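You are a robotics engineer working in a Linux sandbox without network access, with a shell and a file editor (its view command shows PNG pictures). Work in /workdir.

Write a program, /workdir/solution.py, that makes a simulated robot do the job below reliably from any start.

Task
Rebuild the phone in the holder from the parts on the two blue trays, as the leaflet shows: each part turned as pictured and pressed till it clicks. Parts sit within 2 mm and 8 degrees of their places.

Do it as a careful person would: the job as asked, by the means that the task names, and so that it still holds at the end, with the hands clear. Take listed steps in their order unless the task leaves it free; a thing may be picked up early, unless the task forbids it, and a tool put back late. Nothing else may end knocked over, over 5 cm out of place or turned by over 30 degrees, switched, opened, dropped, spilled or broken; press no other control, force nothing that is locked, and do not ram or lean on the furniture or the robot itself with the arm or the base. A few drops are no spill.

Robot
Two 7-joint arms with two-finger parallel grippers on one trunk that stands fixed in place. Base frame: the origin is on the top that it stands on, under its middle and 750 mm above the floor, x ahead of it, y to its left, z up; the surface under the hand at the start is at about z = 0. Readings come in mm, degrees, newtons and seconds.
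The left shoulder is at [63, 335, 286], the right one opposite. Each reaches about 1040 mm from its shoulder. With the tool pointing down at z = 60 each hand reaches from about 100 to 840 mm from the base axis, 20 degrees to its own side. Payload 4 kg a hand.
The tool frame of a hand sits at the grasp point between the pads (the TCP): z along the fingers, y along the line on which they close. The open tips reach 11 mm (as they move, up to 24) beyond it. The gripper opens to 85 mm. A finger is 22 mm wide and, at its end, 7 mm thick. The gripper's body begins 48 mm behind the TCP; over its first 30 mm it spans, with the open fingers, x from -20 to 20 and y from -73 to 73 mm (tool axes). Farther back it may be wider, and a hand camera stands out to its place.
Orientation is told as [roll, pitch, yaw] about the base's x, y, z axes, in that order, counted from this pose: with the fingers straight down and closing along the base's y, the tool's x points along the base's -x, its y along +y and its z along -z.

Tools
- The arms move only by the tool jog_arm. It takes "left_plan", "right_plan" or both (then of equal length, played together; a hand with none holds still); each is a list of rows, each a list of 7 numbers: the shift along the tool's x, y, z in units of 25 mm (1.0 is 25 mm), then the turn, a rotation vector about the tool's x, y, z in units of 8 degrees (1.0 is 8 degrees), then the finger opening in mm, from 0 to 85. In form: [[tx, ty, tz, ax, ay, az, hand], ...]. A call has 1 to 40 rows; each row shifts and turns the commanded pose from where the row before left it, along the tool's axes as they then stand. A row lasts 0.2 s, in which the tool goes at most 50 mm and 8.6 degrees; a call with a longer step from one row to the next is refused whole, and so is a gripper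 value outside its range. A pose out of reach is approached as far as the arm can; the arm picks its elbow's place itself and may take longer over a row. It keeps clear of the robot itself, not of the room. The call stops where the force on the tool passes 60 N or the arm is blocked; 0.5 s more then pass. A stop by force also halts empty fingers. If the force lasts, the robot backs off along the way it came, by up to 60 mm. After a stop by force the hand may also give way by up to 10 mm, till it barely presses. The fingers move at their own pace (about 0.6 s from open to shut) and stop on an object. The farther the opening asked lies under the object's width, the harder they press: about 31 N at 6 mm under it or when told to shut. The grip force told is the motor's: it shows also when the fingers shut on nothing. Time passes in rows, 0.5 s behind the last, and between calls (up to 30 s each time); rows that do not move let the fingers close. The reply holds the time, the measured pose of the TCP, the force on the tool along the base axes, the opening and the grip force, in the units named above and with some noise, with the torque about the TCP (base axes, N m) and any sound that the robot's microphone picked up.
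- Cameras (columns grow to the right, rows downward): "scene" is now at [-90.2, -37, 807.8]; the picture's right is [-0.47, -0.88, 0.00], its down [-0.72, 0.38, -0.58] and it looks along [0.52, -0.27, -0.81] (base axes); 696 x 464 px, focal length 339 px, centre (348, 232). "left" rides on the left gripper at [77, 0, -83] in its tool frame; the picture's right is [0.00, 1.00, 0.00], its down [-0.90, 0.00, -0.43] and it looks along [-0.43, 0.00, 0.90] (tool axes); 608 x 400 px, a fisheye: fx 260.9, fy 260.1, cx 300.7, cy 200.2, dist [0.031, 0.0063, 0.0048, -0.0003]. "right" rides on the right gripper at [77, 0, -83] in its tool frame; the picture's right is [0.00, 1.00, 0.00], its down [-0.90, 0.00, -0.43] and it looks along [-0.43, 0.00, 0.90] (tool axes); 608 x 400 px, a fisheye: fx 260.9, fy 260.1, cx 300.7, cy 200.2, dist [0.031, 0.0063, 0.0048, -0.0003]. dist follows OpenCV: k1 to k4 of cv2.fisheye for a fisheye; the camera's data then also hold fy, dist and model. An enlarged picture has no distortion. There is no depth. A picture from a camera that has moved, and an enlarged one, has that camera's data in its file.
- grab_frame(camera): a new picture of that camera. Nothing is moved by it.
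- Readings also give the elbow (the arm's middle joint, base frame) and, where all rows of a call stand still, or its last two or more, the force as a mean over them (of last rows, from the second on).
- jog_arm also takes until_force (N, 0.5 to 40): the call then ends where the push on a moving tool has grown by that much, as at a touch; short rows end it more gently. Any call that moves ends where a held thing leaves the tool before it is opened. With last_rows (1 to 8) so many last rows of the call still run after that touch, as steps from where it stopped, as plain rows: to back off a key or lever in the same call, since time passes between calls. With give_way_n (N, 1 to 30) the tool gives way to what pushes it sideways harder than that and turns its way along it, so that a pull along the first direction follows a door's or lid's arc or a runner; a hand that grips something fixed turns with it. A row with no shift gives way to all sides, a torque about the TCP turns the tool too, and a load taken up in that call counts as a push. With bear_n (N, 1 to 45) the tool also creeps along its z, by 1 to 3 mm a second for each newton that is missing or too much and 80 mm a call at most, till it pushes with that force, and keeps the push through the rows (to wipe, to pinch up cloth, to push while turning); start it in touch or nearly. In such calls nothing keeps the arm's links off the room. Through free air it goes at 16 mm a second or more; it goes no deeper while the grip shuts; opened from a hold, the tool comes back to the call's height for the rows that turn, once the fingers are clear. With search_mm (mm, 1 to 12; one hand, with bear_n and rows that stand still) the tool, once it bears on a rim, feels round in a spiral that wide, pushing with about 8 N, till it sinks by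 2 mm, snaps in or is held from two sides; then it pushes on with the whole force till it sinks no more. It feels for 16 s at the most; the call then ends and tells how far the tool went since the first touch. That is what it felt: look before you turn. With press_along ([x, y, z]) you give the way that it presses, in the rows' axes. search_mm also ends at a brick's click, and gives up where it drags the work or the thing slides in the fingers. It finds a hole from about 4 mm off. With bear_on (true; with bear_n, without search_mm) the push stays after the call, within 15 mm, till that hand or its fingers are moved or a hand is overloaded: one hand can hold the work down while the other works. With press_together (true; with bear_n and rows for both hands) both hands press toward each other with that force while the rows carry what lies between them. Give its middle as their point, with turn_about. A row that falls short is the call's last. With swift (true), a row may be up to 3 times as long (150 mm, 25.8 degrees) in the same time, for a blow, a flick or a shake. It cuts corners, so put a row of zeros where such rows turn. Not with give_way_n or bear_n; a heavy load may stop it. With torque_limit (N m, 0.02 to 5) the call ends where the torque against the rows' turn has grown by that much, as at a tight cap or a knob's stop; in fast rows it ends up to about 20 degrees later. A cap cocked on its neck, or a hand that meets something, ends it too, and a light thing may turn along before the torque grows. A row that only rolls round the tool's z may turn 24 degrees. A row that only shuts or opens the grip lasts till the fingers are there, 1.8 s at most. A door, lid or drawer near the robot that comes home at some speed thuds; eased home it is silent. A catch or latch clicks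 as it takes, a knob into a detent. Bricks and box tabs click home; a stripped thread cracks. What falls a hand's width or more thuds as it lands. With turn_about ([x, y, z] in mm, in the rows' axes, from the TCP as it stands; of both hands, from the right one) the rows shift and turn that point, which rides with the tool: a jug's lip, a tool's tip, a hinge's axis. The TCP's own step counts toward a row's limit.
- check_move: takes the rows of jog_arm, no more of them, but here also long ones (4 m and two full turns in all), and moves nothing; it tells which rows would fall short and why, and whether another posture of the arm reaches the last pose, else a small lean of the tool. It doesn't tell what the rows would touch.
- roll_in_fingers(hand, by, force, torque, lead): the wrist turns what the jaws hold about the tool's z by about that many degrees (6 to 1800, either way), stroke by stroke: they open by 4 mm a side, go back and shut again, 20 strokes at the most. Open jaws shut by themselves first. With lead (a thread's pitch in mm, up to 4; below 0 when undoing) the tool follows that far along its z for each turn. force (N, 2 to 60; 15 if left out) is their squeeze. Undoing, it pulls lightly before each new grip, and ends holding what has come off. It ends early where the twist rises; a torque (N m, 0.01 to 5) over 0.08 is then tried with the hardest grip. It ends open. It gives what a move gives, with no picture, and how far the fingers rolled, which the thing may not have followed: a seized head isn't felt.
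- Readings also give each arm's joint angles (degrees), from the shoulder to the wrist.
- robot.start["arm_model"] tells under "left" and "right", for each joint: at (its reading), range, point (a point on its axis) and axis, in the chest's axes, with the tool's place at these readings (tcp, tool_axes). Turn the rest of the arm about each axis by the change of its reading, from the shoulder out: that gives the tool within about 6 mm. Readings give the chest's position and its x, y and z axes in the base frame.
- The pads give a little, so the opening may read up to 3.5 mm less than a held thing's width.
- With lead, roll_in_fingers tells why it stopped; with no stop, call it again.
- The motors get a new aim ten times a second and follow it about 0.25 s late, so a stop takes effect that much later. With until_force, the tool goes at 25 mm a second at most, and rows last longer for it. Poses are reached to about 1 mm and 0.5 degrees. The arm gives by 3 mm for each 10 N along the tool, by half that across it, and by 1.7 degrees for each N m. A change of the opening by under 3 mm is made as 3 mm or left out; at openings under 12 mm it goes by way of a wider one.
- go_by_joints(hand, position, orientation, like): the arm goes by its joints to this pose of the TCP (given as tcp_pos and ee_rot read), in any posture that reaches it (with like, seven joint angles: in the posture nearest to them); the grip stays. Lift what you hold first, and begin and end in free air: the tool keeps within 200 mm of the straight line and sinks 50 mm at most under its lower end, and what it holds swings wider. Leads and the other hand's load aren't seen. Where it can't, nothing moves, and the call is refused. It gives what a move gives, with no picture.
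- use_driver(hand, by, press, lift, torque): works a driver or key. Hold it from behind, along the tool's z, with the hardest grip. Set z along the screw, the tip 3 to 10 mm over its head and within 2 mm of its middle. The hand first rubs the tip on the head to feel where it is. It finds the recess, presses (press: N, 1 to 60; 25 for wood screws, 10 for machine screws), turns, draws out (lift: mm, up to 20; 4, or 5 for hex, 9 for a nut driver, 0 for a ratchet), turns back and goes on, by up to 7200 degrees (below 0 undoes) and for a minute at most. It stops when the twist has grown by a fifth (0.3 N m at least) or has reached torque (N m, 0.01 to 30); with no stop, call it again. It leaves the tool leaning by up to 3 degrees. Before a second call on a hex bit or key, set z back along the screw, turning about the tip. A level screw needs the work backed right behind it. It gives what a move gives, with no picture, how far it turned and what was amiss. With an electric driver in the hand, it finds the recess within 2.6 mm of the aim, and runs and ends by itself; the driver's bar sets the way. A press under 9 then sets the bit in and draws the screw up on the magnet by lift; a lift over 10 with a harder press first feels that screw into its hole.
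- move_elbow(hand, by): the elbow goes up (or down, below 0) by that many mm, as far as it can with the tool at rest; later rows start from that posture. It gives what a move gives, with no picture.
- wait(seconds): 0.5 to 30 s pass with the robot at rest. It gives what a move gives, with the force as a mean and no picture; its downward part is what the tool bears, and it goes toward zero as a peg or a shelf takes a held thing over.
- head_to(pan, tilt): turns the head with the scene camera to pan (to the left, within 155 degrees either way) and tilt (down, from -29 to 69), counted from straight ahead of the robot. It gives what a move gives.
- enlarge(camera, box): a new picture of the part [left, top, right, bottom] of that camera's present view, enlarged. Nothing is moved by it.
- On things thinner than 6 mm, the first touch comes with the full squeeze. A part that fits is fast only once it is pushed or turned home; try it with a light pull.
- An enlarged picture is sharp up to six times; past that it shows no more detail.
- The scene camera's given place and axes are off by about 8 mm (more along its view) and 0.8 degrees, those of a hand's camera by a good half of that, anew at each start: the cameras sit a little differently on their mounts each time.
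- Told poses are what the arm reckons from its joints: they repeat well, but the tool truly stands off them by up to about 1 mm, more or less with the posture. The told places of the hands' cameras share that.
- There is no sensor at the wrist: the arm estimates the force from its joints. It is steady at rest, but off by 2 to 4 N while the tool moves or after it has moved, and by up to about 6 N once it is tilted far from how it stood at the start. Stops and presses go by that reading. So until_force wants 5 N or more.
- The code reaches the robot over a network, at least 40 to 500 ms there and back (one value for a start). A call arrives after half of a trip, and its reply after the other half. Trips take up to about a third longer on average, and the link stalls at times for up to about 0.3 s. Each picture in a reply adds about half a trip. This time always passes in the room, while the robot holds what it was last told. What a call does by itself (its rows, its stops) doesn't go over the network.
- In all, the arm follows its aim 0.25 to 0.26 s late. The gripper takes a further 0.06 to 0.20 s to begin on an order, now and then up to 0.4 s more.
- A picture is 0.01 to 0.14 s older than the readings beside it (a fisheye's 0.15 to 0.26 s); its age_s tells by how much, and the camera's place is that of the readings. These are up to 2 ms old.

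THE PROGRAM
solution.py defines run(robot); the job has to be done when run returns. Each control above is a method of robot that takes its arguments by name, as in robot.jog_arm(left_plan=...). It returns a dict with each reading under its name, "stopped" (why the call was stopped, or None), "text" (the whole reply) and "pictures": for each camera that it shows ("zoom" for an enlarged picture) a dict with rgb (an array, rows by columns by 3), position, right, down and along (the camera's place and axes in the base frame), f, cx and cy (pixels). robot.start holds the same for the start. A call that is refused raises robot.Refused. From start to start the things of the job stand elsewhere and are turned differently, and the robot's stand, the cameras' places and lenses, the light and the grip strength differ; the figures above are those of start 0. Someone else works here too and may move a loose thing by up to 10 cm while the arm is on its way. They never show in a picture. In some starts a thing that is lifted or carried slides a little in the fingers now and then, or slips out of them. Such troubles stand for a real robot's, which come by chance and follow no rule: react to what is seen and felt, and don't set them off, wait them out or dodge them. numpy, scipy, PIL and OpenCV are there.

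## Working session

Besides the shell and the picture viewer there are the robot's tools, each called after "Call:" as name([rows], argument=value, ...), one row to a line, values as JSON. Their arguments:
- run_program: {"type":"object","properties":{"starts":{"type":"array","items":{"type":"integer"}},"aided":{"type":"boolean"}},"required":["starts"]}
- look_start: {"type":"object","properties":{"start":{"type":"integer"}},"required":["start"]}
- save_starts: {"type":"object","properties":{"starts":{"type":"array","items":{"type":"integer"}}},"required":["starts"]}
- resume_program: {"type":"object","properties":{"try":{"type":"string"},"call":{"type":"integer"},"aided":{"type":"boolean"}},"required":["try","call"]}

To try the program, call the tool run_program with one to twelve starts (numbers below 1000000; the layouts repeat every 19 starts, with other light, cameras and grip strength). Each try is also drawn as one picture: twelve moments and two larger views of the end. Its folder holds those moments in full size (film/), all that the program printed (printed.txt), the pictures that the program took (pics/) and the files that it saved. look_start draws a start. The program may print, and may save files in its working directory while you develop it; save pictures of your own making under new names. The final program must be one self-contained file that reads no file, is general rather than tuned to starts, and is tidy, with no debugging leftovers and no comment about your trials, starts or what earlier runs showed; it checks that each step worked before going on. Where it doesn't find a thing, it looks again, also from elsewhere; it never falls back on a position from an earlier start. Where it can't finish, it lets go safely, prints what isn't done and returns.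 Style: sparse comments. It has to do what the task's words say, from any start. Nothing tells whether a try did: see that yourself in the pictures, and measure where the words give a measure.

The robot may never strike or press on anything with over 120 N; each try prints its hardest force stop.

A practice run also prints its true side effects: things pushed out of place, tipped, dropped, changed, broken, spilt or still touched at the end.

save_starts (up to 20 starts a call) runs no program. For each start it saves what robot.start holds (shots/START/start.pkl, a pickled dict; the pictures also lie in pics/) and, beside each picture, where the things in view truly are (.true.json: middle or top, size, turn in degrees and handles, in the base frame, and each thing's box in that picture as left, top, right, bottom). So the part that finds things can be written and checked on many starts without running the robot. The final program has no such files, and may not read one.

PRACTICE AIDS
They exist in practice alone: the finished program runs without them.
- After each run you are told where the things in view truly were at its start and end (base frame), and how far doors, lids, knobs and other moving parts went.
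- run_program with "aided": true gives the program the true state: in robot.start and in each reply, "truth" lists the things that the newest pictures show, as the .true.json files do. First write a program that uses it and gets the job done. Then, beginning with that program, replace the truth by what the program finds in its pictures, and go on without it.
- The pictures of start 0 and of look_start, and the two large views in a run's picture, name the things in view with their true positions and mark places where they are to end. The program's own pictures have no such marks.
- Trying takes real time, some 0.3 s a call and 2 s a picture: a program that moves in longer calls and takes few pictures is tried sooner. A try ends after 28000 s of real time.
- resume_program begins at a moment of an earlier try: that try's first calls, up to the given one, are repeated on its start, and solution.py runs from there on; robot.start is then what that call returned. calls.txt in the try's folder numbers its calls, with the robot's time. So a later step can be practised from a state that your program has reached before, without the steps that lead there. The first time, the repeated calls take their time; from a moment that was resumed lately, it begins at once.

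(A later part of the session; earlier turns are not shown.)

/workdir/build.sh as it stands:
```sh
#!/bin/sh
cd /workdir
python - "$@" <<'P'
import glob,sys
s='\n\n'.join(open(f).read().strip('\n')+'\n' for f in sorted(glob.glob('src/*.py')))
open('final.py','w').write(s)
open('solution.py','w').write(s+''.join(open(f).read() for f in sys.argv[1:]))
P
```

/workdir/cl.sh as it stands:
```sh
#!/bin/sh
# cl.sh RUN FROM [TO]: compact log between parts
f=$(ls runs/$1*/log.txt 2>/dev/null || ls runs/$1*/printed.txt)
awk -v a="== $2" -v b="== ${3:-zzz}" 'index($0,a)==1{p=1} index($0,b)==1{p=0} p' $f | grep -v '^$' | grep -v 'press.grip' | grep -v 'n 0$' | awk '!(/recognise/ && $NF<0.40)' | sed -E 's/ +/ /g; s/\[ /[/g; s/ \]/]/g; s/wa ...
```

Call:
resume_program(try="045_start143", call=287)

```text
start 143: the program ran to its end; ended at 1526 s after 358 calls; force stops 0; side effects: none; picture: runs/050_start143/film.png
truly, at the start (base frame, mm): rear camera middle [254.0, -113.0, 16.0], turned -96.0 degrees; earpiece middle [248.0, -174.0, 15.0], turned -96.0 degrees; front camera middle [242.0, -234.0, 16.0], turned -96.0 degrees; main board middle [239.0, -518.0, 15.0], turned -89.0 degrees; shield can middle [199.0, -107.0, 14.0], turned -96.0 degrees; charging board middle [191.0, -169.0, 16.0], turned -96.0 degrees; loudspeaker middle [187.0, -228.0, 16.0], turned -96.0 degrees; sim reader middle [143.0, -102.0, 15.0], turned -96.0 degrees; vibration motor middle [137.0, -163.0, 15.0], turned -96.0 degrees; slim battery middle [246.0, -595.0, 16.0], turned -89.0 degrees; flex strip middle [156.0, -597.0, 15.0], turned -89.0 degrees; board cover middle [155.0, -520.0, 15.0], turned -89.0 degrees; port bracket middle [131.0, -223.0, 15.0],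 turned -96.0 degrees; teal back cover middle [204.0, -677.0, 16.0], turned -89.0 degrees; thumb nut middle [386.0, -4.0, 14.0], turned -90.0 degrees; thumb nut middle [329.0, -4.0, 14.0], turned -90.0 degrees
truly, at the end (base frame, mm): rear camera middle [351.0, -337.0, 20.0], turned -90.0 degrees; front camera middle [351.0, -369.0, 20.0], turned -90.0 degrees; main board middle [326.0, -350.0, 19.0], turned -90.0 degrees; shield can middle [331.0, -340.0, 21.0], turned -90.0 degrees; charging board middle [246.0, -340.0, 20.0], turned -90.0 degrees; loudspeaker middle [248.0, -366.0, 20.0], turned -90.0 degrees; sim reader middle [295.0, -328.0, 19.0], turned -90.0 degrees; vibration motor middle [267.0, -329.0, 19.0], turned -95.0 degrees; slim battery middle [283.0, -356.0, 20.0], turned -89.0 degrees; flex strip middle [283.0, -346.0, 21.0], turned -90.0 degrees; board cover middle [326.0, -350.0, 22.0], turned -90.0 degrees; port bracket middle [250.0, -340.0, 22.0], turned -90.0 degrees; teal back cover middle [298.0, -350.0, 22.0], turned -90.0 degrees; press leaflet middle [557.0, 280.0, 133.0], turned -90.0 degrees; phone leaflet middle [548.0, -417.0, 133.0], turned -96.0 degrees; yellow buffer middle [386.0, 50.0, 12.0], turned -90.0 degrees
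teal back cover: stopped in row 6 (right hand): the held thing left th
teal back cover: the fingers missed the teal back cover; trying again
teal back cover: the fingers missed the teal back cover; trying again
teal back cover: the fingers don't get down beside the teal back cover
teal back cover: the fingers missed the teal back cover; trying again
The phone is rebuilt.
times [1000, 1049, 1103, 1149, 1205, 1521]
```

```bash
cd /workdir; ./cl.sh 050_start143 "sim reader" "slim battery" | grep -v " ph d\|survey d" | cut -c1-200 | head -60; ./cl.sh 050_start143 "teal" | grep -v " ph d\|survey d" | cut -c1-200
```

```text
== sim reader
 grasp ('left', 0, 0, 0, 0, True, 'sim reader') ov -1.41 [69. 68. -4. 32. 4. 81. -72.] 0.1s
 v5 locate d [0.24 -1.8 3.18 0.19 -0.04 0.62] z 20.12 s0.35 n 404
 v5 locate d [-0.03 0.76 0.75 -3.22 0.95 -0.21] z 20.87 s0.39 n 404
 v5 locate d [0.26 -0.75 -0.13 2.59 -7.73 -0.05] z 17.80 s0.39 n 404
 OFF False [-0.58 0.63 0.29] level -0.66
SEARCH
 INSPECT [296.65 -328.17] v6 0.29 s180 [298. -332. 21.] t4 | 0.28 s180 [297. -332. 20.] t9 | 0.23 s180 [304. -331. 18.] t1 39.2s
 INSPECT [296.65 -328.17] v8 0.38 s180 [295. -332. 19.] t12 | 0.28 s180 [296. -332. 18.] t7 | 0.23 s180 [301. -332. 18.] t10 29.5s
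 v10 find_trays at [192.8 -168.98 0.35] yaw -95.7 tilt 0.2 s0.63
 v11 find_trays at [199.53 -598.93 0.76] yaw -88.9 tilt 0.3 s0.72
 INSPECT [145.26 -101.9] v12 0.07 s180 [118. -124. 11.] t11 | 0.06 s180 [119. -106. 19.] t37 | 0.04 s90 [183. -128. 3.] t6 23.8s
 INSPECT [227.73 -394.53] v14 0.29 s90 [270. -393. -2.] t6 | 0.17 s180 [244. -385. 11.] t23 | 0.16 s90 [246. -393. 12.] t14 25.9s
 INSPECT [370.73 -394.53] v16 0.16 s180 [329. -400. 4.] t10 | 0.11 s90 [340. -410. 2.] t25 | 0.10 s180 [325. -401. -3.] t16 27.2s
 FOUND s180 [295.34 -332.06 19.46] yaw -89.4 tilt 12.0
 grasp ('right', 1, 8, -38, -2, False, 'sim reader') ov 0.61 [19. 26. -14. 139. 49. 40. 12.] 8.8s
798 r take.lower tips [295.07 -346.95 23.36] w 31.3 0.1 STOP 
 v18 take d [-1.46 0.2 0. -0.87 0.12 4.94] z 19.93 s0.57 n 215
802 r take.grip tips [297. -345.94 23.36] w 25.8 21.9 
817 r right.lower tips [366.84 -442.82 8.51] w 25.8 20.1 
819 r right.grip tips [366.73 -443.3 9.09] w 34.0 0.0 
 RIGHTED (84) [368.25 -434.98 21.68] [-89. 68. -62. 107. 19. 56. 104.] 5.6s
 not located [368.25 -434.98 21.68] yaw -99.3 tilt 0.0
SEARCH
 INSPECT [368.25 -434.98] v19 0.63 s180 [369. -425. 2.] t10 | 0.62 s180 [369. -425. 2.] t10 | 0.57 s180 [369. -425. 2.] t10 34.6s
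 FOUND s180 [368.96 -425.09 0.] yaw -99.4 tilt 0.0
 grasp ('right', 1, 0, -28, 0, False, 'sim reader') ov 1.81 [-0. 32. -12. 126. 50. 45. 27.] 2.9s
862 r take.lower tips [368.18 -431.77 4.98] w 31.6 0.1 STOP 
 v21 take d [-1.06 -0.01 -0.44 -0.01 0.07 -0.06] z 0.30 s0.97 n 215
872 r take.grip tips [368.16 -430.05 5.42] w 25.8 20.6 
891 r right.lower tips [349.25 -439.34 9.39] w 25.8 20.6 
892 r right.grip tips [349.35 -439.9 9.67] w 34.0 0.0 
 RIGHTED (84) [348.29 -434.11 15.71] [-80. 76. -60. 92. 18. 78. 118.] 8.1s
 not located [348.29 -434.11 15.71] yaw -77.8 tilt 0.0
SEARCH
 INSPECT [348.29 -434.11] v22 0.82 s0 [350. -444. -1.] t1 | 0.82 s0 [350. -444. -1.] t1 | 0.65 s180 [351. -442. 2.] t9 44.1s
 FOUND s0 [350.36 -443.61 0.] yaw -79.8 tilt 0.0
 grasp ('right', 1, -4, 0, 0, False, 'sim reader') ov 1.25 [-56. 33. -48. 129. 44. 36. 76.] 2.6s
935 r take.lower tips [349.83 -439.16 0.] w 31.3 0.1 STOP 
 v24 take d [-0.12 -0.16 -0.03 0. -0.37 0.06] z -0.06 s0.80 n 404
940 r take.grip tips [349.4 -439.5 -0.12] w 25.8 20.6 
954 r lay.lower tips [144.24 -96.95 12.38] w 25.8 19.8 STOP 
956 r lay.grip tips [144.2 -97.04 12.58] w 29.9 0.1 
 grasp ('right', 0, 0, -2, 0, True, 'sim reader') ov 1.54 [58. 19. -12. 140. 6. 21. -81.] 0.4s
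 v25 locate d [-0.32 -0.27 0.46 0.31 0. -0.6] z 13.46 s0.70 n 404
967 r take.lower tips [143.7 -100.38 5.25] w 19.0 0.0 STOP 
 v26 take d [0.17 -0.26 0.15 -0.05 0.3 0.01] z 12.69 s0.79 n 404
972 r take.grip tips [143.5 -101.08 12.72] w 11.9 20.9 
 v27 lay d [0.05 0.22 -0.55 -1.11 -0.87 -0.32] z 30.49 s0.72 n 211
 v28 lay d [0.08 0.14 -0.69 -1.42 -1.29 -0.23] z 23.95 s0.67 n 210
985 r lay.lower tips [294.95 -328.09 19.62] w 11.9 20.8 STOP 
988 r lay.lower tips [295.25 -328.09 19.42] w 11.9 20.2 STOP 
990 r lay.grip tips [295.95 -328.58 19.37] w 16.0 0.2 
 v29 locate d [-0.36 -0.15 0.68 0.16 0.13 -0.33] z 18.82 s0.65 n 404
 v29 locate d [0.05 -0.08 -0.11 -0.23 -0.79 0.02] z 18.71 s0.65 n 404
 v29 locate d [-0.2 -0.14 -0.43 -1.03 -0.58 -0.24] z 17.71 s0.66 n 404
 OFF True [-0.2 0.2 -0.24] level -0.46
999 r press.lower tips [289.6 -328.34 20.58] w 0.0 25.4 STOP ['heard: snap']
== teal back cover
 grasp ('right', 0, 0, -2, 0, True, 'teal back cover') ov 3.48 [-72. 30. -7. 118. 10. 33. 58.] 0.3s
 v50 locate d [0.12 -0.06 -0.28 -0.21 0.17 1.] z 12.72 s0.81 n 874
1215 r take.lower tips [204.7 -677.21 4.98] w 67.7 0.3 STOP 
 v51 take d [0.16 -0.67 0.55 -0.26 0.36 -0.01] z 12.66 s0.77 n 874
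1219 r take.grip tips [203.4 -677.34 12.75] w 59.8 20.6 
1222 r lay.go tips [256.64 -619.78 30.22] w 56.1 0.2 STOP ['stopped in row 6 (right hand): the held thing left the tool']
teal back cover: stopped in row 6 (right hand): the held thing left the tool; trying again
1224 r let_go.grip tips [256.91 -619.54 31.2] w 60.9 0.1 
 not located [257.18 -619.77 30.4] yaw -89.2 tilt 0.0
SEARCH
 INSPECT [257.18 -619.77] v52 0.70 s0 [244. -632. 15.] t5 | 0.66 s0 [244. -632. 15.] t4 | 0.17 s180 [244. -634. 11.] t4 36.5s
 FOUND s0 [244.07 -632.16 15.2] yaw -88.8 tilt 4.7
 grasp ('right', 0, -8, 0, 5, False, 'teal back cover') ov 2.40 [-65. 28. -7. 123. 7. 30. 54.] 2.7s
1265 r take.lower tips [236.27 -631.98 16.51] w 65.3 0.2 STOP 
 v54 take d [-0.19 -0.32 -0.17 0.31 -1.51 -0.4] z 15.02 s0.67 n 874
1269 r take.grip tips [236.84 -633.47 17.27] w 53.0 2.9 
teal back cover: the fingers missed the teal back cover; trying again
1272 r let_go.grip tips [236.77 -633.03 19.] w 58.8 0.8 
 not located [243.86 -631.99 15.2] yaw -89.2 tilt 4.7
SEARCH
 INSPECT [243.86 -631.99] v55 0.77 s0 [244. -630. 15.] t5 | 0.77 s0 [244. -630. 15.] t5 | 0.44 s180 [244. -630. 13.] t4 36.3s
 FOUND s0 [243.91 -629.85 15.36] yaw -89.4 tilt 4.9
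 grasp ('right', 0, 8, 0, 5, False, 'teal back cover') ov 2.40 [-63. 28. -7. 122. 7. 30. 51.] 3.0s
1314 r take.lower tips [252.3 -628.82 16.59] w 65.6 0.0 STOP 
 v57 take d [0.08 -0.08 0.05 -0.06 -0.14 0.15] z 15.42 s0.64 n 874
1321 r take.grip tips [251.76 -630.69 17.21] w 53.7 4.5 
teal back cover: the fingers missed the teal back cover; trying again
1324 r let_go.grip tips [251.63 -630.77 18.59] w 59.2 0.2 
 not located [243.78 -629.93 15.36] yaw -89.2 tilt 4.9
SEARCH
 INSPECT [243.78 -629.93] v58 0.73 s0 [244. -627. 15.] t5 | 0.73 s0 [244. -627. 15.] t5 | 0.43 s180 [244. -628. 13.] t4 30.1s
 FOUND s0 [244.1 -627.4 15.33] yaw -89.5 tilt 4.8
 grasp ('right', 0, -16, 0, 5, False, 'teal back cover') ov 2.40 [-66. 27. -7. 124. 7. 29. 54.] 2.7s
1365 r take.lower tips [228.37 -627.27 17.81] w 65.3 0.1 STOP 
teal back cover: the fingers don't get down beside the teal back cover; trying again
1366 r let_go.grip tips [228.37 -627.27 19.24] w 70.0 0.0 
 not located [244.1 -627.4 15.33] yaw -89.5 tilt 4.8
SEARCH
 INSPECT [244.1 -627.4] v60 0.68 s0 [244. -627. 15.] t5 | 0.68 s0 [244. -627. 15.] t5 | 0.46 s180 [244. -628. 13.] t4 29.9s
 FOUND s0 [244.02 -627.37 15.36] yaw -89.4 tilt 5.0
 grasp ('right', 0, 16, 0, 5, False, 'teal back cover') ov 2.40 [-61. 29. -7. 121. 6. 31. 51.] 1.8s
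1409 r take.lower tips [259.53 -627.42 16.41] w 65.3 0.9 STOP 
 v62 take d [-0.14 -0.21 -0.24 -0.27 -0.17 -0.01] z 15.10 s0.61 n 874
1415 r take.grip tips [259.9 -628.66 17.46] w 56.8 0.6 STOP ['stopped in row 2 (right hand): the held thing left the tool']
teal back cover: the fingers missed the teal back cover; trying again
1417 r let_go.grip tips [260. -628.67 19.04] w 61.5 0.1 
 not located [244.03 -627.24 15.36] yaw -89.4 tilt 5.0
SEARCH
 INSPECT [244.03 -627.24] v63 0.65 s0 [245. -623. 9.] t9 | 0.64 s0 [245. -623. 9.] t9 | 0.33 s180 [245. -622. 7.] t8 31.5s
 FOUND s0 [245.32 -622.52 10.22] yaw -86.7 tilt 8.9
 grasp ('right', 0, 12, 10, 0, False, 'teal back cover') ov 2.21 [-80. 32. -19. 118. -4. 36. 70.] 3.6s
1460 r take.lower tips [261.98 -623.11 14.39] w 65.3 0.2 STOP 
 v65 take d [0.12 -0.92 -0.52 -0.54 -1.89 -0.01] z 10.95 s0.57 n 874
1467 r take.grip tips [260.44 -622.17 14.49] w 59.5 20.6 
1475 r lay.lower tips [220.16 -676.33 16.62] w 59.8 21.1 STOP 
1476 r lay.grip tips [219.79 -676.43 16.41] w 63.9 0.0 
 grasp ('right', 0, 0, -9, 0, True, 'teal back cover') ov 3.65 [-59. 32. 2. 115. 11. 38. 54.] 0.1s
 v66 locate d [0.74 0.67 -0.33 -0.27 0.31 0.53] z 12.67 s0.76 n 874
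1485 r take.lower tips [199.66 -676.72 6.37] w 66.6 0.1 STOP 
 v67 take d [-0.3 -0.27 -0.59 0.29 0.16 -0.15] z 12.14 s0.72 n 874
1490 r take.grip tips [200.57 -676.76 13.46] w 59.8 20.3 
 v68 lay d [0.14 -1.1 -0.13 -0.38 -0.49 0.09] z 31.30 s0.73 n 769
 v69 lay d [0.11 -0.93 -0.12 -0.46 -0.62 0.08] z 26.21 s0.73 n 769
1505 r lay.lower tips [296.33 -349.77 20.88] w 59.8 20.9 STOP 
1506 r lay.grip tips [296.59 -349.73 21.87] w 63.9 0.0 
 grasp ('right', 0, 0, -2, 0, True, 'teal back cover') ov 3.48 [-5. 19. -0. 140. 0. 23. 4.] 0.1s
 v70 locate d [-0.23 0.71 -0.42 -0.7 0.2 -0.21] z 19.59 s0.69 n 874
 v70 locate d [0. 0. -0.03 -0.04 0.08 0.] z 19.56 s0.69 n 874
 v70 locate d [-0.2 0.37 -0.44 -0.73 0.28 -0.12] z 19.57 s0.69 n 874
 OFF True [-0.2 0.72 -0.13] level -0.59
1517 r press.lower tips [293.68 -349.56 26.47] w 0.0 25.5 STOP 
1520 r press.lower tips [293.33 -349.84 25.37] w 0.0 25.2 STOP ['heard: snap']
The phone is rebuilt.
times [1000, 1049, 1103, 1149, 1205, 1521]
```

```bash
cd /workdir; ./build.sh dev.py; tail -5 solution.py | cut -c1-100
```

```text
def run(robot):
    try: _run(robot)
    except SystemError as e: print(e)
    finally:
        pickle.dump(LOG, open('log.pkl', 'wb')); print('times', STATE.get('times'))
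```

Call:
run_program(starts=[142,944,951,952,957,916,909,941,934,905])

```text
start 142: the program ran to its end; ended at 692 s after 392 calls; force stops 0; side effects: none; picture: runs/051_start142/film.png
truly, at the start (base frame, mm): rear camera middle [243.0, 171.0, 16.0], turned -75.0 degrees; earpiece middle [259.0, 111.0, 15.0], turned -75.0 degrees; front camera middle [274.0, 53.0, 16.0], turned -75.0 degrees; main board middle [304.0, -229.0, 15.0], turned -105.0 degrees; shield can middle [189.0, 157.0, 14.0], turned -75.0 degrees; charging board middle [203.0, 96.0, 16.0], turned -75.0 degrees; loudspeaker middle [220.0, 39.0, 16.0], turned -75.0 degrees; sim reader middle [135.0, 143.0, 15.0], turned -75.0 degrees; vibration motor middle [151.0, 83.0, 15.0], turned -75.0 degrees; slim battery middle [290.0, -305.0, 16.0], turned -105.0 degrees; flex strip middle [203.0, -282.0, 15.0], turned -105.0 degrees; board cover middle [223.0, -207.0, 15.0], turned -105.0 degrees; port bracket middle [166.0, 25.0, 15.0], turned -75.0 degrees; teal back cover middle [227.0, -372.0, 16.0], turned -105.0 degrees; phone leaflet middle [550.0, 42.0, 133.0], turned -98.0 degrees; large blue kitting tray middle [243.0, -295.0, 9.0], turned -105.0 degrees
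truly, at the end (base frame, mm): rear camera middle [351.0, -36.0, 20.0], turned -90.0 degrees; earpiece middle [351.0, -56.0, 19.0], turned -90.0 degrees; front camera middle [351.0, -69.0, 20.0], turned -90.0 degrees; main board middle [327.0, -50.0, 19.0], turned -90.0 degrees; shield can middle [332.0, -40.0, 21.0], turned -90.0 degrees; charging board middle [246.0, -40.0, 20.0], turned -91.0 degrees; loudspeaker middle [248.0, -66.0, 20.0], turned -90.0 degrees; sim reader middle [296.0, -28.0, 19.0], turned -89.0 degrees; vibration motor middle [267.0, -28.0, 19.0], turned -88.0 degrees; slim battery middle [284.0, -56.0, 20.0], turned -90.0 degrees; flex strip middle [283.0, -46.0, 21.0], turned -90.0 degrees; board cover middle [327.0, -50.0, 22.0], turned -90.0 degrees; port bracket middle [251.0, -40.0, 22.0], turned -90.0 degrees; teal back cover middle [298.0, -50.0, 22.0], turned -90.0 degrees; press leaflet middle [556.0, 580.0, 133.0], turned -90.0 degrees; yellow buffer middle [386.0, 350.0, 12.0], turned -90.0 degrees
The phone is rebuilt.
times [83, 122, 171, 229, 277, 318, 361, 414, 454, 499, 553, 588, 631, 687]

start 944: the program ran to its end; ended at 711 s after 380 calls; force stops 0; side effects: none; picture: runs/051_start944/film.png
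truly, at the start (base frame, mm): rear camera middle [243.0, 179.0, 16.0], turned -66.0 degrees; earpiece middle [267.0, 122.0, 15.0], turned -66.0 degrees; front camera middle [291.0, 67.0, 16.0], turned -66.0 degrees; main board middle [286.0, -211.0, 15.0], turned -72.0 degrees; shield can middle [191.0, 157.0, 14.0], turned -66.0 degrees; charging board middle [214.0, 99.0, 16.0], turned -66.0 degrees; loudspeaker middle [240.0, 45.0, 16.0], turned -66.0 degrees; sim reader middle [140.0, 134.0, 15.0], turned -66.0 degrees; vibration motor middle [165.0, 77.0, 15.0], turned -66.0 degrees; slim battery middle [316.0, -283.0, 16.0], turned -72.0 degrees; flex strip middle [230.0, -311.0, 15.0], turned -72.0 degrees; board cover middle [206.0, -237.0, 15.0], turned -72.0 degrees; port bracket middle [189.0, 22.0, 15.0], turned -66.0 degrees; teal back cover middle [299.0, -373.0, 16.0], turned -72.0 degrees; phone leaflet middle [562.0, -73.0, 133.0], turned -88.0 degrees; large blue kitting tray middle [271.0, -301.0, 9.0], turned -72.0 degrees
truly, at the end (base frame, mm): rear camera middle [351.0, -36.0, 20.0], turned -90.0 degrees; earpiece middle [351.0, -56.0, 19.0], turned -90.0 degrees; front camera middle [351.0, -69.0, 20.0], turned -90.0 degrees; main board middle [327.0, -50.0, 19.0], turned -90.0 degrees; shield can middle [332.0, -40.0, 21.0], turned -90.0 degrees; charging board middle [246.0, -40.0, 20.0], turned -89.0 degrees; loudspeaker middle [248.0, -66.0, 20.0], turned -90.0 degrees; sim reader middle [296.0, -28.0, 19.0], turned -90.0 degrees; vibration motor middle [267.0, -28.0, 19.0], turned -89.0 degrees; slim battery middle [284.0, -56.0, 20.0], turned -90.0 degrees; flex strip middle [283.0, -46.0, 21.0], turned -90.0 degrees; board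 cover middle [327.0, -50.0, 22.0], turned -90.0 degrees; port bracket middle [251.0, -40.0, 22.0], turned -88.0 degrees; teal back cover middle [298.0, -50.0, 22.0], turned -90.0 degrees; press leaflet middle [556.0, 580.0, 133.0], turned -90.0 degrees; yellow buffer middle [386.0, 350.0, 12.0], turned -90.0 degrees
The phone is rebuilt.
times [90, 134, 176, 221, 272, 312, 351, 405, 448, 509, 564, 604, 652, 705]

start 951: the program ran to its end; ended at 767 s after 387 calls; force stops 0; side effects: none; picture: runs/051_start951/film.png
truly, at the start (base frame, mm): rear camera middle [364.0, 342.0, 16.0], turned -96.0 degrees; earpiece middle [357.0, 281.0, 15.0], turned -96.0 degrees; front camera middle [351.0, 221.0, 16.0], turned -96.0 degrees; main board middle [235.0, -56.0, 15.0], turned -102.0 degrees; shield can middle [308.0, 349.0, 14.0], turned -96.0 degrees; charging board middle [300.0, 287.0, 16.0], turned -96.0 degrees; loudspeaker middle [295.0, 227.0, 16.0], turned -96.0 degrees; sim reader middle [253.0, 355.0, 15.0], turned -96.0 degrees; vibration motor middle [246.0, 293.0, 15.0], turned -96.0 degrees; slim battery middle [225.0, -132.0, 16.0], turned -102.0 degrees; flex strip middle [137.0, -113.0, 15.0], turned -102.0 degrees; board cover middle [153.0, -38.0, 15.0], turned -102.0 degrees; port bracket middle [239.0, 233.0, 15.0], turned -96.0 degrees; teal back cover middle [165.0, -202.0, 16.0], turned -102.0 degrees; phone leaflet middle [554.0, 46.0, 133.0], turned -80.0 degrees; thumb nut middle [386.0, 446.0, 14.0], turned -90.0 degrees
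truly, at the end (base frame, mm): rear camera middle [351.0, 114.0, 20.0], turned -90.0 degrees; earpiece middle [351.0, 94.0, 19.0], turned -91.0 degrees; front camera middle [351.0, 81.0, 20.0], turned -90.0 degrees; main board middle [326.0, 100.0, 19.0], turned -90.0 degrees; shield can middle [316.0, 129.0, 20.0], turned -122.0 degrees; charging board middle [300.0, 287.0, 16.0], turned -96.0 degrees; loudspeaker middle [295.0, 227.0, 16.0], turned -96.0 degrees; sim reader middle [253.0, 355.0, 15.0], turned -96.0 degrees; vibration motor middle [246.0, 293.0, 15.0], turned -96.0 degrees; slim battery middle [225.0, -132.0, 16.0], turned -102.0 degrees; flex strip middle [137.0, -113.0, 15.0], turned -102.0 degrees; board cover middle [153.0, -38.0, 15.0], turned -102.0 degrees; port bracket middle [239.0, 233.0, 15.0], turned -96.0 degrees; teal back cover middle [165.0, -202.0, 16.0], turned -102.0 degrees; press leaflet middle [556.0, 730.0, 133.0], turned -90.0 degrees; yellow buffer middle [386.0, 500.0, 12.0], turned -90.0 degrees
Stopped: the shield can didn't click into its place. Not fitted: shiel
times [89, 128, 180, 239]

start 952: the program ran to its end; ended at 639 s after 380 calls; force stops 0; side effects: none; picture: runs/051_start952/film.png
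truly, at the start (base frame, mm): rear camera middle [297.0, 304.0, 16.0], turned -89.0 degrees; earpiece middle [298.0, 242.0, 15.0], turned -89.0 degrees; front camera middle [299.0, 182.0, 16.0], turned -89.0 degrees; main board middle [327.0, -116.0, 15.0], turned -96.0 degrees; shield can middle [241.0, 303.0, 14.0], turned -89.0 degrees; charging board middle [240.0, 241.0, 16.0], turned -89.0 degrees; loudspeaker middle [243.0, 181.0, 16.0], turned -89.0 degrees; sim reader middle [185.0, 302.0, 15.0], turned -89.0 degrees; vibration motor middle [186.0, 240.0, 15.0], turned -89.0 degrees; slim battery middle [325.0, -193.0, 16.0], turned -96.0 degrees; flex strip middle [236.0, -184.0, 15.0], turned -96.0 degrees; board cover middle [243.0, -108.0, 15.0], turned -96.0 degrees; port bracket middle [187.0, 180.0, 15.0], turned -89.0 degrees; teal back cover middle [274.0, -269.0, 16.0], turned -96.0 degrees; phone leaflet middle [555.0, 113.0, 133.0], turned -93.0 degrees; thumb nut middle [386.0, 396.0, 14.0], turned -90.0 degrees
truly, at the end (base frame, mm): rear camera middle [351.0, 63.0, 20.0], turned -90.0 degrees; earpiece middle [351.0, 44.0, 19.0], turned -90.0 degrees; front camera middle [351.0, 31.0, 20.0], turned -90.0 degrees; main board middle [327.0, 50.0, 19.0], turned -90.0 degrees; shield can middle [332.0, 60.0, 21.0], turned -90.0 degrees; charging board middle [246.0, 60.0, 20.0], turned -90.0 degrees; loudspeaker middle [248.0, 34.0, 20.0], turned -90.0 degrees; sim reader middle [295.0, 72.0, 19.0], turned -90.0 degrees; vibration motor middle [267.0, 71.0, 19.0], turned -91.0 degrees; slim battery middle [283.0, 43.0, 20.0], turned -90.0 degrees; flex strip middle [283.0, 54.0, 21.0], turned -89.0 degrees; board cover middle [327.0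, 50.0, 22.0], turned -90.0 degrees; port bracket middle [251.0, 60.0, 22.0], turned -89.0 degrees; teal back cover middle [298.0, 50.0, 22.0], turned -90.0 degrees; press leaflet middle [557.0, 680.0, 133.0], turned -90.0 degrees; yellow buffer middle [386.0, 450.0, 12.0], turned -90.0 degrees
The phone is rebuilt.
times [81, 118, 165, 210, 250, 287, 326, 375, 424, 468, 506, 542, 580, 633]

start 957: the program ran to its end; ended at 643 s after 376 calls; force stops 0; side effects: none; picture: runs/051_start957/film.png
truly, at the start (base frame, mm): rear camera middle [291.0, 177.0, 16.0], turned -106.0 degrees; earpiece middle [274.0, 118.0, 15.0], turned -106.0 degrees; front camera middle [258.0, 60.0, 16.0], turned -106.0 degrees; main board middle [344.0, -226.0, 15.0], turned -106.0 degrees; shield can middle [237.0, 192.0, 14.0], turned -106.0 degrees; charging board middle [218.0, 133.0, 16.0], turned -106.0 degrees; loudspeaker middle [204.0, 75.0, 16.0], turned -106.0 degrees; sim reader middle [183.0, 207.0, 15.0], turned -106.0 degrees; vibration motor middle [166.0, 148.0, 15.0], turned -106.0 degrees; slim battery middle [328.0, -301.0, 16.0], turned -106.0 degrees; flex strip middle [242.0, -276.0, 15.0], turned -106.0 degrees; board cover middle [264.0, -202.0, 15.0], turned -106.0 degrees; port bracket middle [150.0, 90.0, 15.0], turned -106.0 degrees; teal back cover middle [263.0, -366.0, 16.0], turned -106.0 degrees; phone leaflet middle [573.0, -52.0, 133.0], turned -91.0 degrees; large blue kitting tray middle [281.0, -290.0, 9.0], turned -106.0 degrees
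truly, at the end (base frame, mm): rear camera middle [351.0, -36.0, 20.0], turned -90.0 degrees; earpiece middle [351.0, -56.0, 19.0], turned -91.0 degrees; front camera middle [351.0, -69.0, 20.0], turned -90.0 degrees; main board middle [327.0, -50.0, 19.0], turned -90.0 degrees; shield can middle [332.0, -40.0, 21.0], turned -89.0 degrees; charging board middle [246.0, -40.0, 20.0], turned -90.0 degrees; loudspeaker middle [248.0, -66.0, 20.0], turned -90.0 degrees; sim reader middle [296.0, -28.0, 19.0], turned -90.0 degrees; vibration motor middle [267.0, -28.0, 19.0], turned -89.0 degrees; slim battery middle [284.0, -56.0, 20.0], turned -90.0 degrees; flex strip middle [283.0, -46.0, 21.0], turned -90.0 degrees; board cover middle [327.0, -50.0, 22.0], turned -90.0 degrees; port bracket middle [251.0, -40.0, 22.0], turned -89.0 degrees; teal back cover middle [298.0, -50.0, 22.0], turned -90.0 degrees; press leaflet middle [556.0, 580.0, 133.0], turned -90.0 degrees; yellow buffer middle [386.0, 350.0, 12.0], turned -90.0 degrees
The phone is rebuilt.
times [77, 113, 151, 206, 254, 293, 330, 369, 407, 455, 511, 549, 589, 638]

start 916: the program ran to its end; ended at 651 s after 386 calls; force stops 0; side effects: none; picture: runs/051_start916/film.png
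truly, at the start (base frame, mm): rear camera middle [294.0, -108.0, 16.0], turned -92.0 degrees; earpiece middle [292.0, -170.0, 15.0], turned -92.0 degrees; front camera middle [291.0, -230.0, 16.0], turned -92.0 degrees; main board middle [246.0, -467.0, 15.0], turned -66.0 degrees; shield can middle [238.0, -107.0, 14.0], turned -92.0 degrees; charging board middle [235.0, -169.0, 16.0], turned -92.0 degrees; loudspeaker middle [235.0, -229.0, 16.0], turned -92.0 degrees; sim reader middle [182.0, -105.0, 15.0], turned -92.0 degrees; vibration motor middle [181.0, -167.0, 15.0], turned -92.0 degrees; slim battery middle [283.0, -535.0, 16.0], turned -66.0 degrees; flex strip middle [200.0, -571.0, 15.0], turned -66.0 degrees; board cover middle [169.0, -500.0, 15.0], turned -66.0 degrees; port bracket middle [179.0, -227.0, 15.0], turned -92.0 degrees; teal back cover middle [274.0, -627.0, 16.0], turned -66.0 degrees; large blue kitting tray middle [240.0, -557.0, 9.0], turned -66.0 degrees; thumb nut middle [387.0, -4.0, 14.0], turned -90.0 degrees
truly, at the end (base frame, mm): rear camera middle [351.0, -336.0, 20.0], turned -90.0 degrees; earpiece middle [351.0, -356.0, 19.0], turned -91.0 degrees; front camera middle [351.0, -369.0, 20.0], turned -90.0 degrees; main board middle [327.0, -350.0, 19.0], turned -90.0 degrees; shield can middle [332.0, -340.0, 21.0], turned -90.0 degrees; charging board middle [246.0, -340.0, 20.0], turned -90.0 degrees; loudspeaker middle [248.0, -366.0, 20.0], turned -90.0 degrees; sim reader middle [296.0, -328.0, 19.0], turned -90.0 degrees; vibration motor middle [267.0, -328.0, 19.0], turned -89.0 degrees; slim battery middle [284.0, -356.0, 20.0], turned -90.0 degrees; port bracket middle [251.0, -340.0, 22.0], turned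 -91.0 degrees; teal back cover middle [298.0, -350.0, 22.0], turned -90.0 degrees; press leaflet middle [557.0, 280.0, 133.0], turned -90.0 degrees; yellow buffer middle [386.0, 50.0, 12.0], turned -90.0 degrees; thumb nut middle [387.0, -4.0, 14.0], turned -90.0 degrees; yellow buffer middle [329.0, 50.0, 12.0], turned -90.0 degrees
The phone is rebuilt.
times [83, 122, 158, 195, 232, 280, 317, 368, 407, 456, 503, 542, 600, 646]

start 909: the program ran to its end; ended at 728 s after 403 calls; force stops 0; side effects: none; picture: runs/051_start909/film.png
truly, at the start (base frame, mm): rear camera middle [275.0, -60.0, 16.0], turned -88.0 degrees; earpiece middle [278.0, -122.0, 15.0], turned -88.0 degrees; front camera middle [280.0, -182.0, 16.0], turned -88.0 degrees; main board middle [235.0, -490.0, 15.0], turned -104.0 degrees; shield can middle [219.0, -62.0, 14.0], turned -88.0 degrees; charging board middle [220.0, -124.0, 16.0], turned -88.0 degrees; loudspeaker middle [224.0, -184.0, 16.0], turned -88.0 degrees; sim reader middle [164.0, -64.0, 15.0], turned -88.0 degrees; vibration motor middle [166.0, -126.0, 15.0], turned -88.0 degrees; slim battery middle [223.0, -566.0, 16.0], turned -104.0 degrees; flex strip middle [135.0, -545.0, 15.0], turned -104.0 degrees; board cover middle [153.0, -470.0, 15.0], turned -104.0 degrees; port bracket middle [168.0, -186.0, 15.0], turned -88.0 degrees; teal back cover middle [161.0, -634.0, 16.0], turned -104.0 degrees; thumb nut middle [336.0, 46.0, 14.0], turned -90.0 degrees; thumb nut middle [279.0, 46.0, 14.0], turned -90.0 degrees
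truly, at the end (base frame, mm): rear camera middle [301.0, -286.0, 20.0], turned -90.0 degrees; earpiece middle [301.0, -307.0, 19.0], turned -90.0 degrees; front camera middle [301.0, -320.0, 20.0], turned -89.0 degrees; main board middle [276.0, -300.0, 19.0], turned -90.0 degrees; shield can middle [282.0, -290.0, 21.0], turned -90.0 degrees; charging board middle [196.0, -290.0, 20.0], turned -90.0 degrees; loudspeaker middle [198.0, -316.0, 20.0], turned -90.0 degrees; sim reader middle [245.0, -278.0, 19.0], turned -90.0 degrees; vibration motor middle [217.0, -279.0, 19.0], turned -90.0 degrees; slim battery middle [233.0, -306.0, 20.0], turned -90.0 degrees; flex strip middle [233.0, -296.0, 21.0], turned -90.0 degrees; board cover middle [276.0, -300.0, 22.0], turned -90.0 degrees; port bracket middle [200.0, -290.0, 22.0], turned -89.0 degrees; teal back cover middle [248.0, -300.0, 22.0], turned -90.0 degrees; press leaflet middle [507.0, 330.0, 133.0], turned -90.0 degrees; phone leaflet middle [505.0, -401.0, 133.0], turned -99.0 degrees
The phone is rebuilt.
times [85, 133, 172, 229, 267, 305, 351, 391, 431, 494, 552, 596, 656, 722]

start 941: the program ran to its end; ended at 840 s after 388 calls; force stops 0; side effects: none; picture: runs/051_start941/film.png
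truly, at the start (base frame, mm): rear camera middle [254.0, -113.0, 16.0], turned -96.0 degrees; earpiece middle [248.0, -174.0, 15.0], turned -96.0 degrees; front camera middle [242.0, -234.0, 16.0], turned -96.0 degrees; main board middle [239.0, -518.0, 15.0], turned -89.0 degrees; shield can middle [199.0, -107.0, 14.0], turned -96.0 degrees; charging board middle [191.0, -169.0, 16.0], turned -96.0 degrees; loudspeaker middle [187.0, -228.0, 16.0], turned -96.0 degrees; sim reader middle [143.0, -102.0, 15.0], turned -96.0 degrees; vibration motor middle [137.0, -163.0, 15.0], turned -96.0 degrees; slim battery middle [246.0, -595.0, 16.0], turned -89.0 degrees; flex strip middle [156.0, -597.0, 15.0], turned -89.0 degrees; board cover middle [155.0, -520.0, 15.0], turned -89.0 degrees; port bracket middle [131.0, -223.0, 15.0], turned -96.0 degrees; teal back cover middle [204.0, -677.0, 16.0], turned -89.0 degrees; thumb nut middle [386.0, -4.0, 14.0], turned -90.0 degrees; thumb nut middle [329.0, -4.0, 14.0], turned -90.0 degrees
truly, at the end (base frame, mm): rear camera middle [351.0, -337.0, 20.0], turned -90.0 degrees; earpiece middle [351.0, -357.0, 19.0], turned -90.0 degrees; front camera middle [351.0, -369.0, 20.0], turned -90.0 degrees; main board middle [327.0, -350.0, 19.0], turned -90.0 degrees; shield can middle [331.0, -340.0, 21.0], turned -90.0 degrees; charging board middle [246.0, -340.0, 20.0], turned -90.0 degrees; loudspeaker middle [248.0, -366.0, 20.0], turned -90.0 degrees; sim reader middle [295.0, -328.0, 19.0], turned -90.0 degrees; vibration motor middle [267.0, -328.0, 19.0], turned -90.0 degrees; slim battery middle [283.0, -357.0, 20.0], turned -90.0 degrees; board cover middle [327.0, -350.0, 22.0], turned -90.0 degrees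; port bracket middle [251.0, -340.0, 22.0], turned -90.0 degrees; teal back cover middle [298.0, -350.0, 22.0], turned -90.0 degrees; press leaflet middle [557.0, 280.0, 133.0], turned -90.0 degrees; yellow buffer middle [386.0, 50.0, 12.0], turned -90.0 degrees; phone leaflet middle [548.0, -417.0, 133.0], turned -96.0 degrees
The phone is rebuilt.
times [96, 161, 207, 270, 316, 370, 420, 483, 529, 590, 653, 705, 775, 833]

start 934: the program ran to its end; ended at 783 s after 418 calls; force stops 0; side effects: none; picture: runs/051_start934/film.png
truly, at the start (base frame, mm): rear camera middle [360.0, -105.0, 16.0], turned -101.0 degrees; earpiece middle [349.0, -166.0, 15.0], turned -101.0 degrees; front camera middle [338.0, -225.0, 16.0], turned -101.0 degrees; main board middle [246.0, -501.0, 15.0], turned -60.0 degrees; shield can middle [305.0, -95.0, 14.0], turned -101.0 degrees; charging board middle [292.0, -155.0, 16.0], turned -101.0 degrees; loudspeaker middle [283.0, -215.0, 16.0], turned -101.0 degrees; sim reader middle [250.0, -84.0, 15.0], turned -101.0 degrees; vibration motor middle [239.0, -145.0, 15.0], turned -101.0 degrees; slim battery middle [290.0, -565.0, 16.0], turned -60.0 degrees; flex strip middle [212.0, -610.0, 15.0], turned -60.0 degrees; board cover middle [173.0, -543.0, 15.0], turned -60.0 degrees; port bracket middle [228.0, -204.0, 15.0], turned -101.0 degrees; teal back cover middle [292.0, -657.0, 16.0], turned -60.0 degrees; phone leaflet middle [543.0, -397.0, 133.0], turned -84.0 degrees; thumb nut middle [387.0, -4.0, 14.0], turned -90.0 degrees
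truly, at the end (base frame, mm): rear camera middle [351.0, -336.0, 20.0], turned -90.0 degrees; earpiece middle [351.0, -356.0, 19.0], turned -90.0 degrees; front camera middle [351.0, -369.0, 20.0], turned -90.0 degrees; main board middle [327.0, -350.0, 19.0], turned -90.0 degrees; shield can middle [332.0, -340.0, 21.0], turned -90.0 degrees; charging board middle [246.0, -340.0, 20.0], turned -90.0 degrees; loudspeaker middle [248.0, -366.0, 20.0], turned -90.0 degrees; sim reader middle [296.0, -328.0, 19.0], turned -90.0 degrees; vibration motor middle [267.0, -328.0, 19.0], turned -89.0 degrees; slim battery middle [284.0, -356.0, 20.0], turned -89.0 degrees; flex strip middle [283.0, -346.0, 21.0], turned -90.0 degrees; board cover middle [327.0, -350.0, 22.0], turned -90.0 degrees; port bracket middle [251.0, -340.0, 22.0], turned -90.0 degrees; teal back cover middle [298.0, -350.0, 22.0], turned -90.0 degrees; press leaflet middle [557.0, 280.0, 133.0], turned -90.0 degrees; yellow buffer middle [386.0, 50.0, 12.0], turned -90.0 degrees
teal back cover: stopped in row 13 (right hand): the held thing left t
The phone is rebuilt.
times [82, 117, 154, 191, 228, 273, 311, 362, 401, 450, 504, 540, 594, 778]

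start 905: the program ran to its end; ended at 588 s after 380 calls; force stops 0; side effects: none; picture: runs/051_start905/film.png
truly, at the start (base frame, mm): rear camera middle [251.0, 223.0, 16.0], turned -91.0 degrees; earpiece middle [249.0, 161.0, 15.0], turned -91.0 degrees; front camera middle [248.0, 101.0, 16.0], turned -91.0 degrees; main board middle [340.0, -140.0, 15.0], turned -88.0 degrees; shield can middle [195.0, 224.0, 14.0], turned -91.0 degrees; charging board middle [192.0, 162.0, 16.0], turned -91.0 degrees; loudspeaker middle [192.0, 102.0, 16.0], turned -91.0 degrees; sim reader middle [139.0, 226.0, 15.0], turned -91.0 degrees; vibration motor middle [137.0, 164.0, 15.0], turned -91.0 degrees; slim battery middle [349.0, -217.0, 16.0], turned -88.0 degrees; flex strip middle [259.0, -220.0, 15.0], turned -88.0 degrees; board cover middle [256.0, -143.0, 15.0], turned -88.0 degrees; port bracket middle [136.0, 104.0, 15.0], turned -91.0 degrees; teal back cover middle [308.0, -300.0, 16.0], turned -88.0 degrees; thumb nut middle [386.0, 346.0, 14.0], turned -90.0 degrees; phone leaflet middle [563.0, -72.0, 133.0], turned -83.0 degrees
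truly, at the end (base frame, mm): rear camera middle [351.0, 14.0, 20.0], turned -90.0 degrees; earpiece middle [351.0, -6.0, 19.0], turned -90.0 degrees; front camera middle [351.0, -19.0, 20.0], turned -90.0 degrees; main board middle [326.0, 0.0, 19.0], turned -90.0 degrees; shield can middle [332.0, 10.0, 21.0], turned -90.0 degrees; charging board middle [246.0, 10.0, 20.0], turned -89.0 degrees; loudspeaker middle [248.0, -16.0, 20.0], turned -90.0 degrees; sim reader middle [295.0, 22.0, 19.0], turned -90.0 degrees; vibration motor middle [267.0, 22.0, 19.0], turned -89.0 degrees; slim battery middle [284.0, -6.0, 20.0], turned -90.0 degrees; flex strip middle [283.0, 4.0, 21.0], turned -89.0 degrees; board cover middle [326.0, 0.0, 22.0], turned -90.0 degrees; port bracket middle [250.0, 10.0, 22.0], turned -90.0 degrees; teal back cover middle [298.0, 0.0, 22.0], turned -90.0 degrees; press leaflet middle [556.0, 630.0, 133.0], turned -90.0 degrees; yellow buffer middle [386.0, 400.0, 12.0], turned -90.0 degrees
The phone is rebuilt.
times [75, 113, 148, 189, 229, 264, 299, 334, 380, 420, 461, 502, 541, 583]
```

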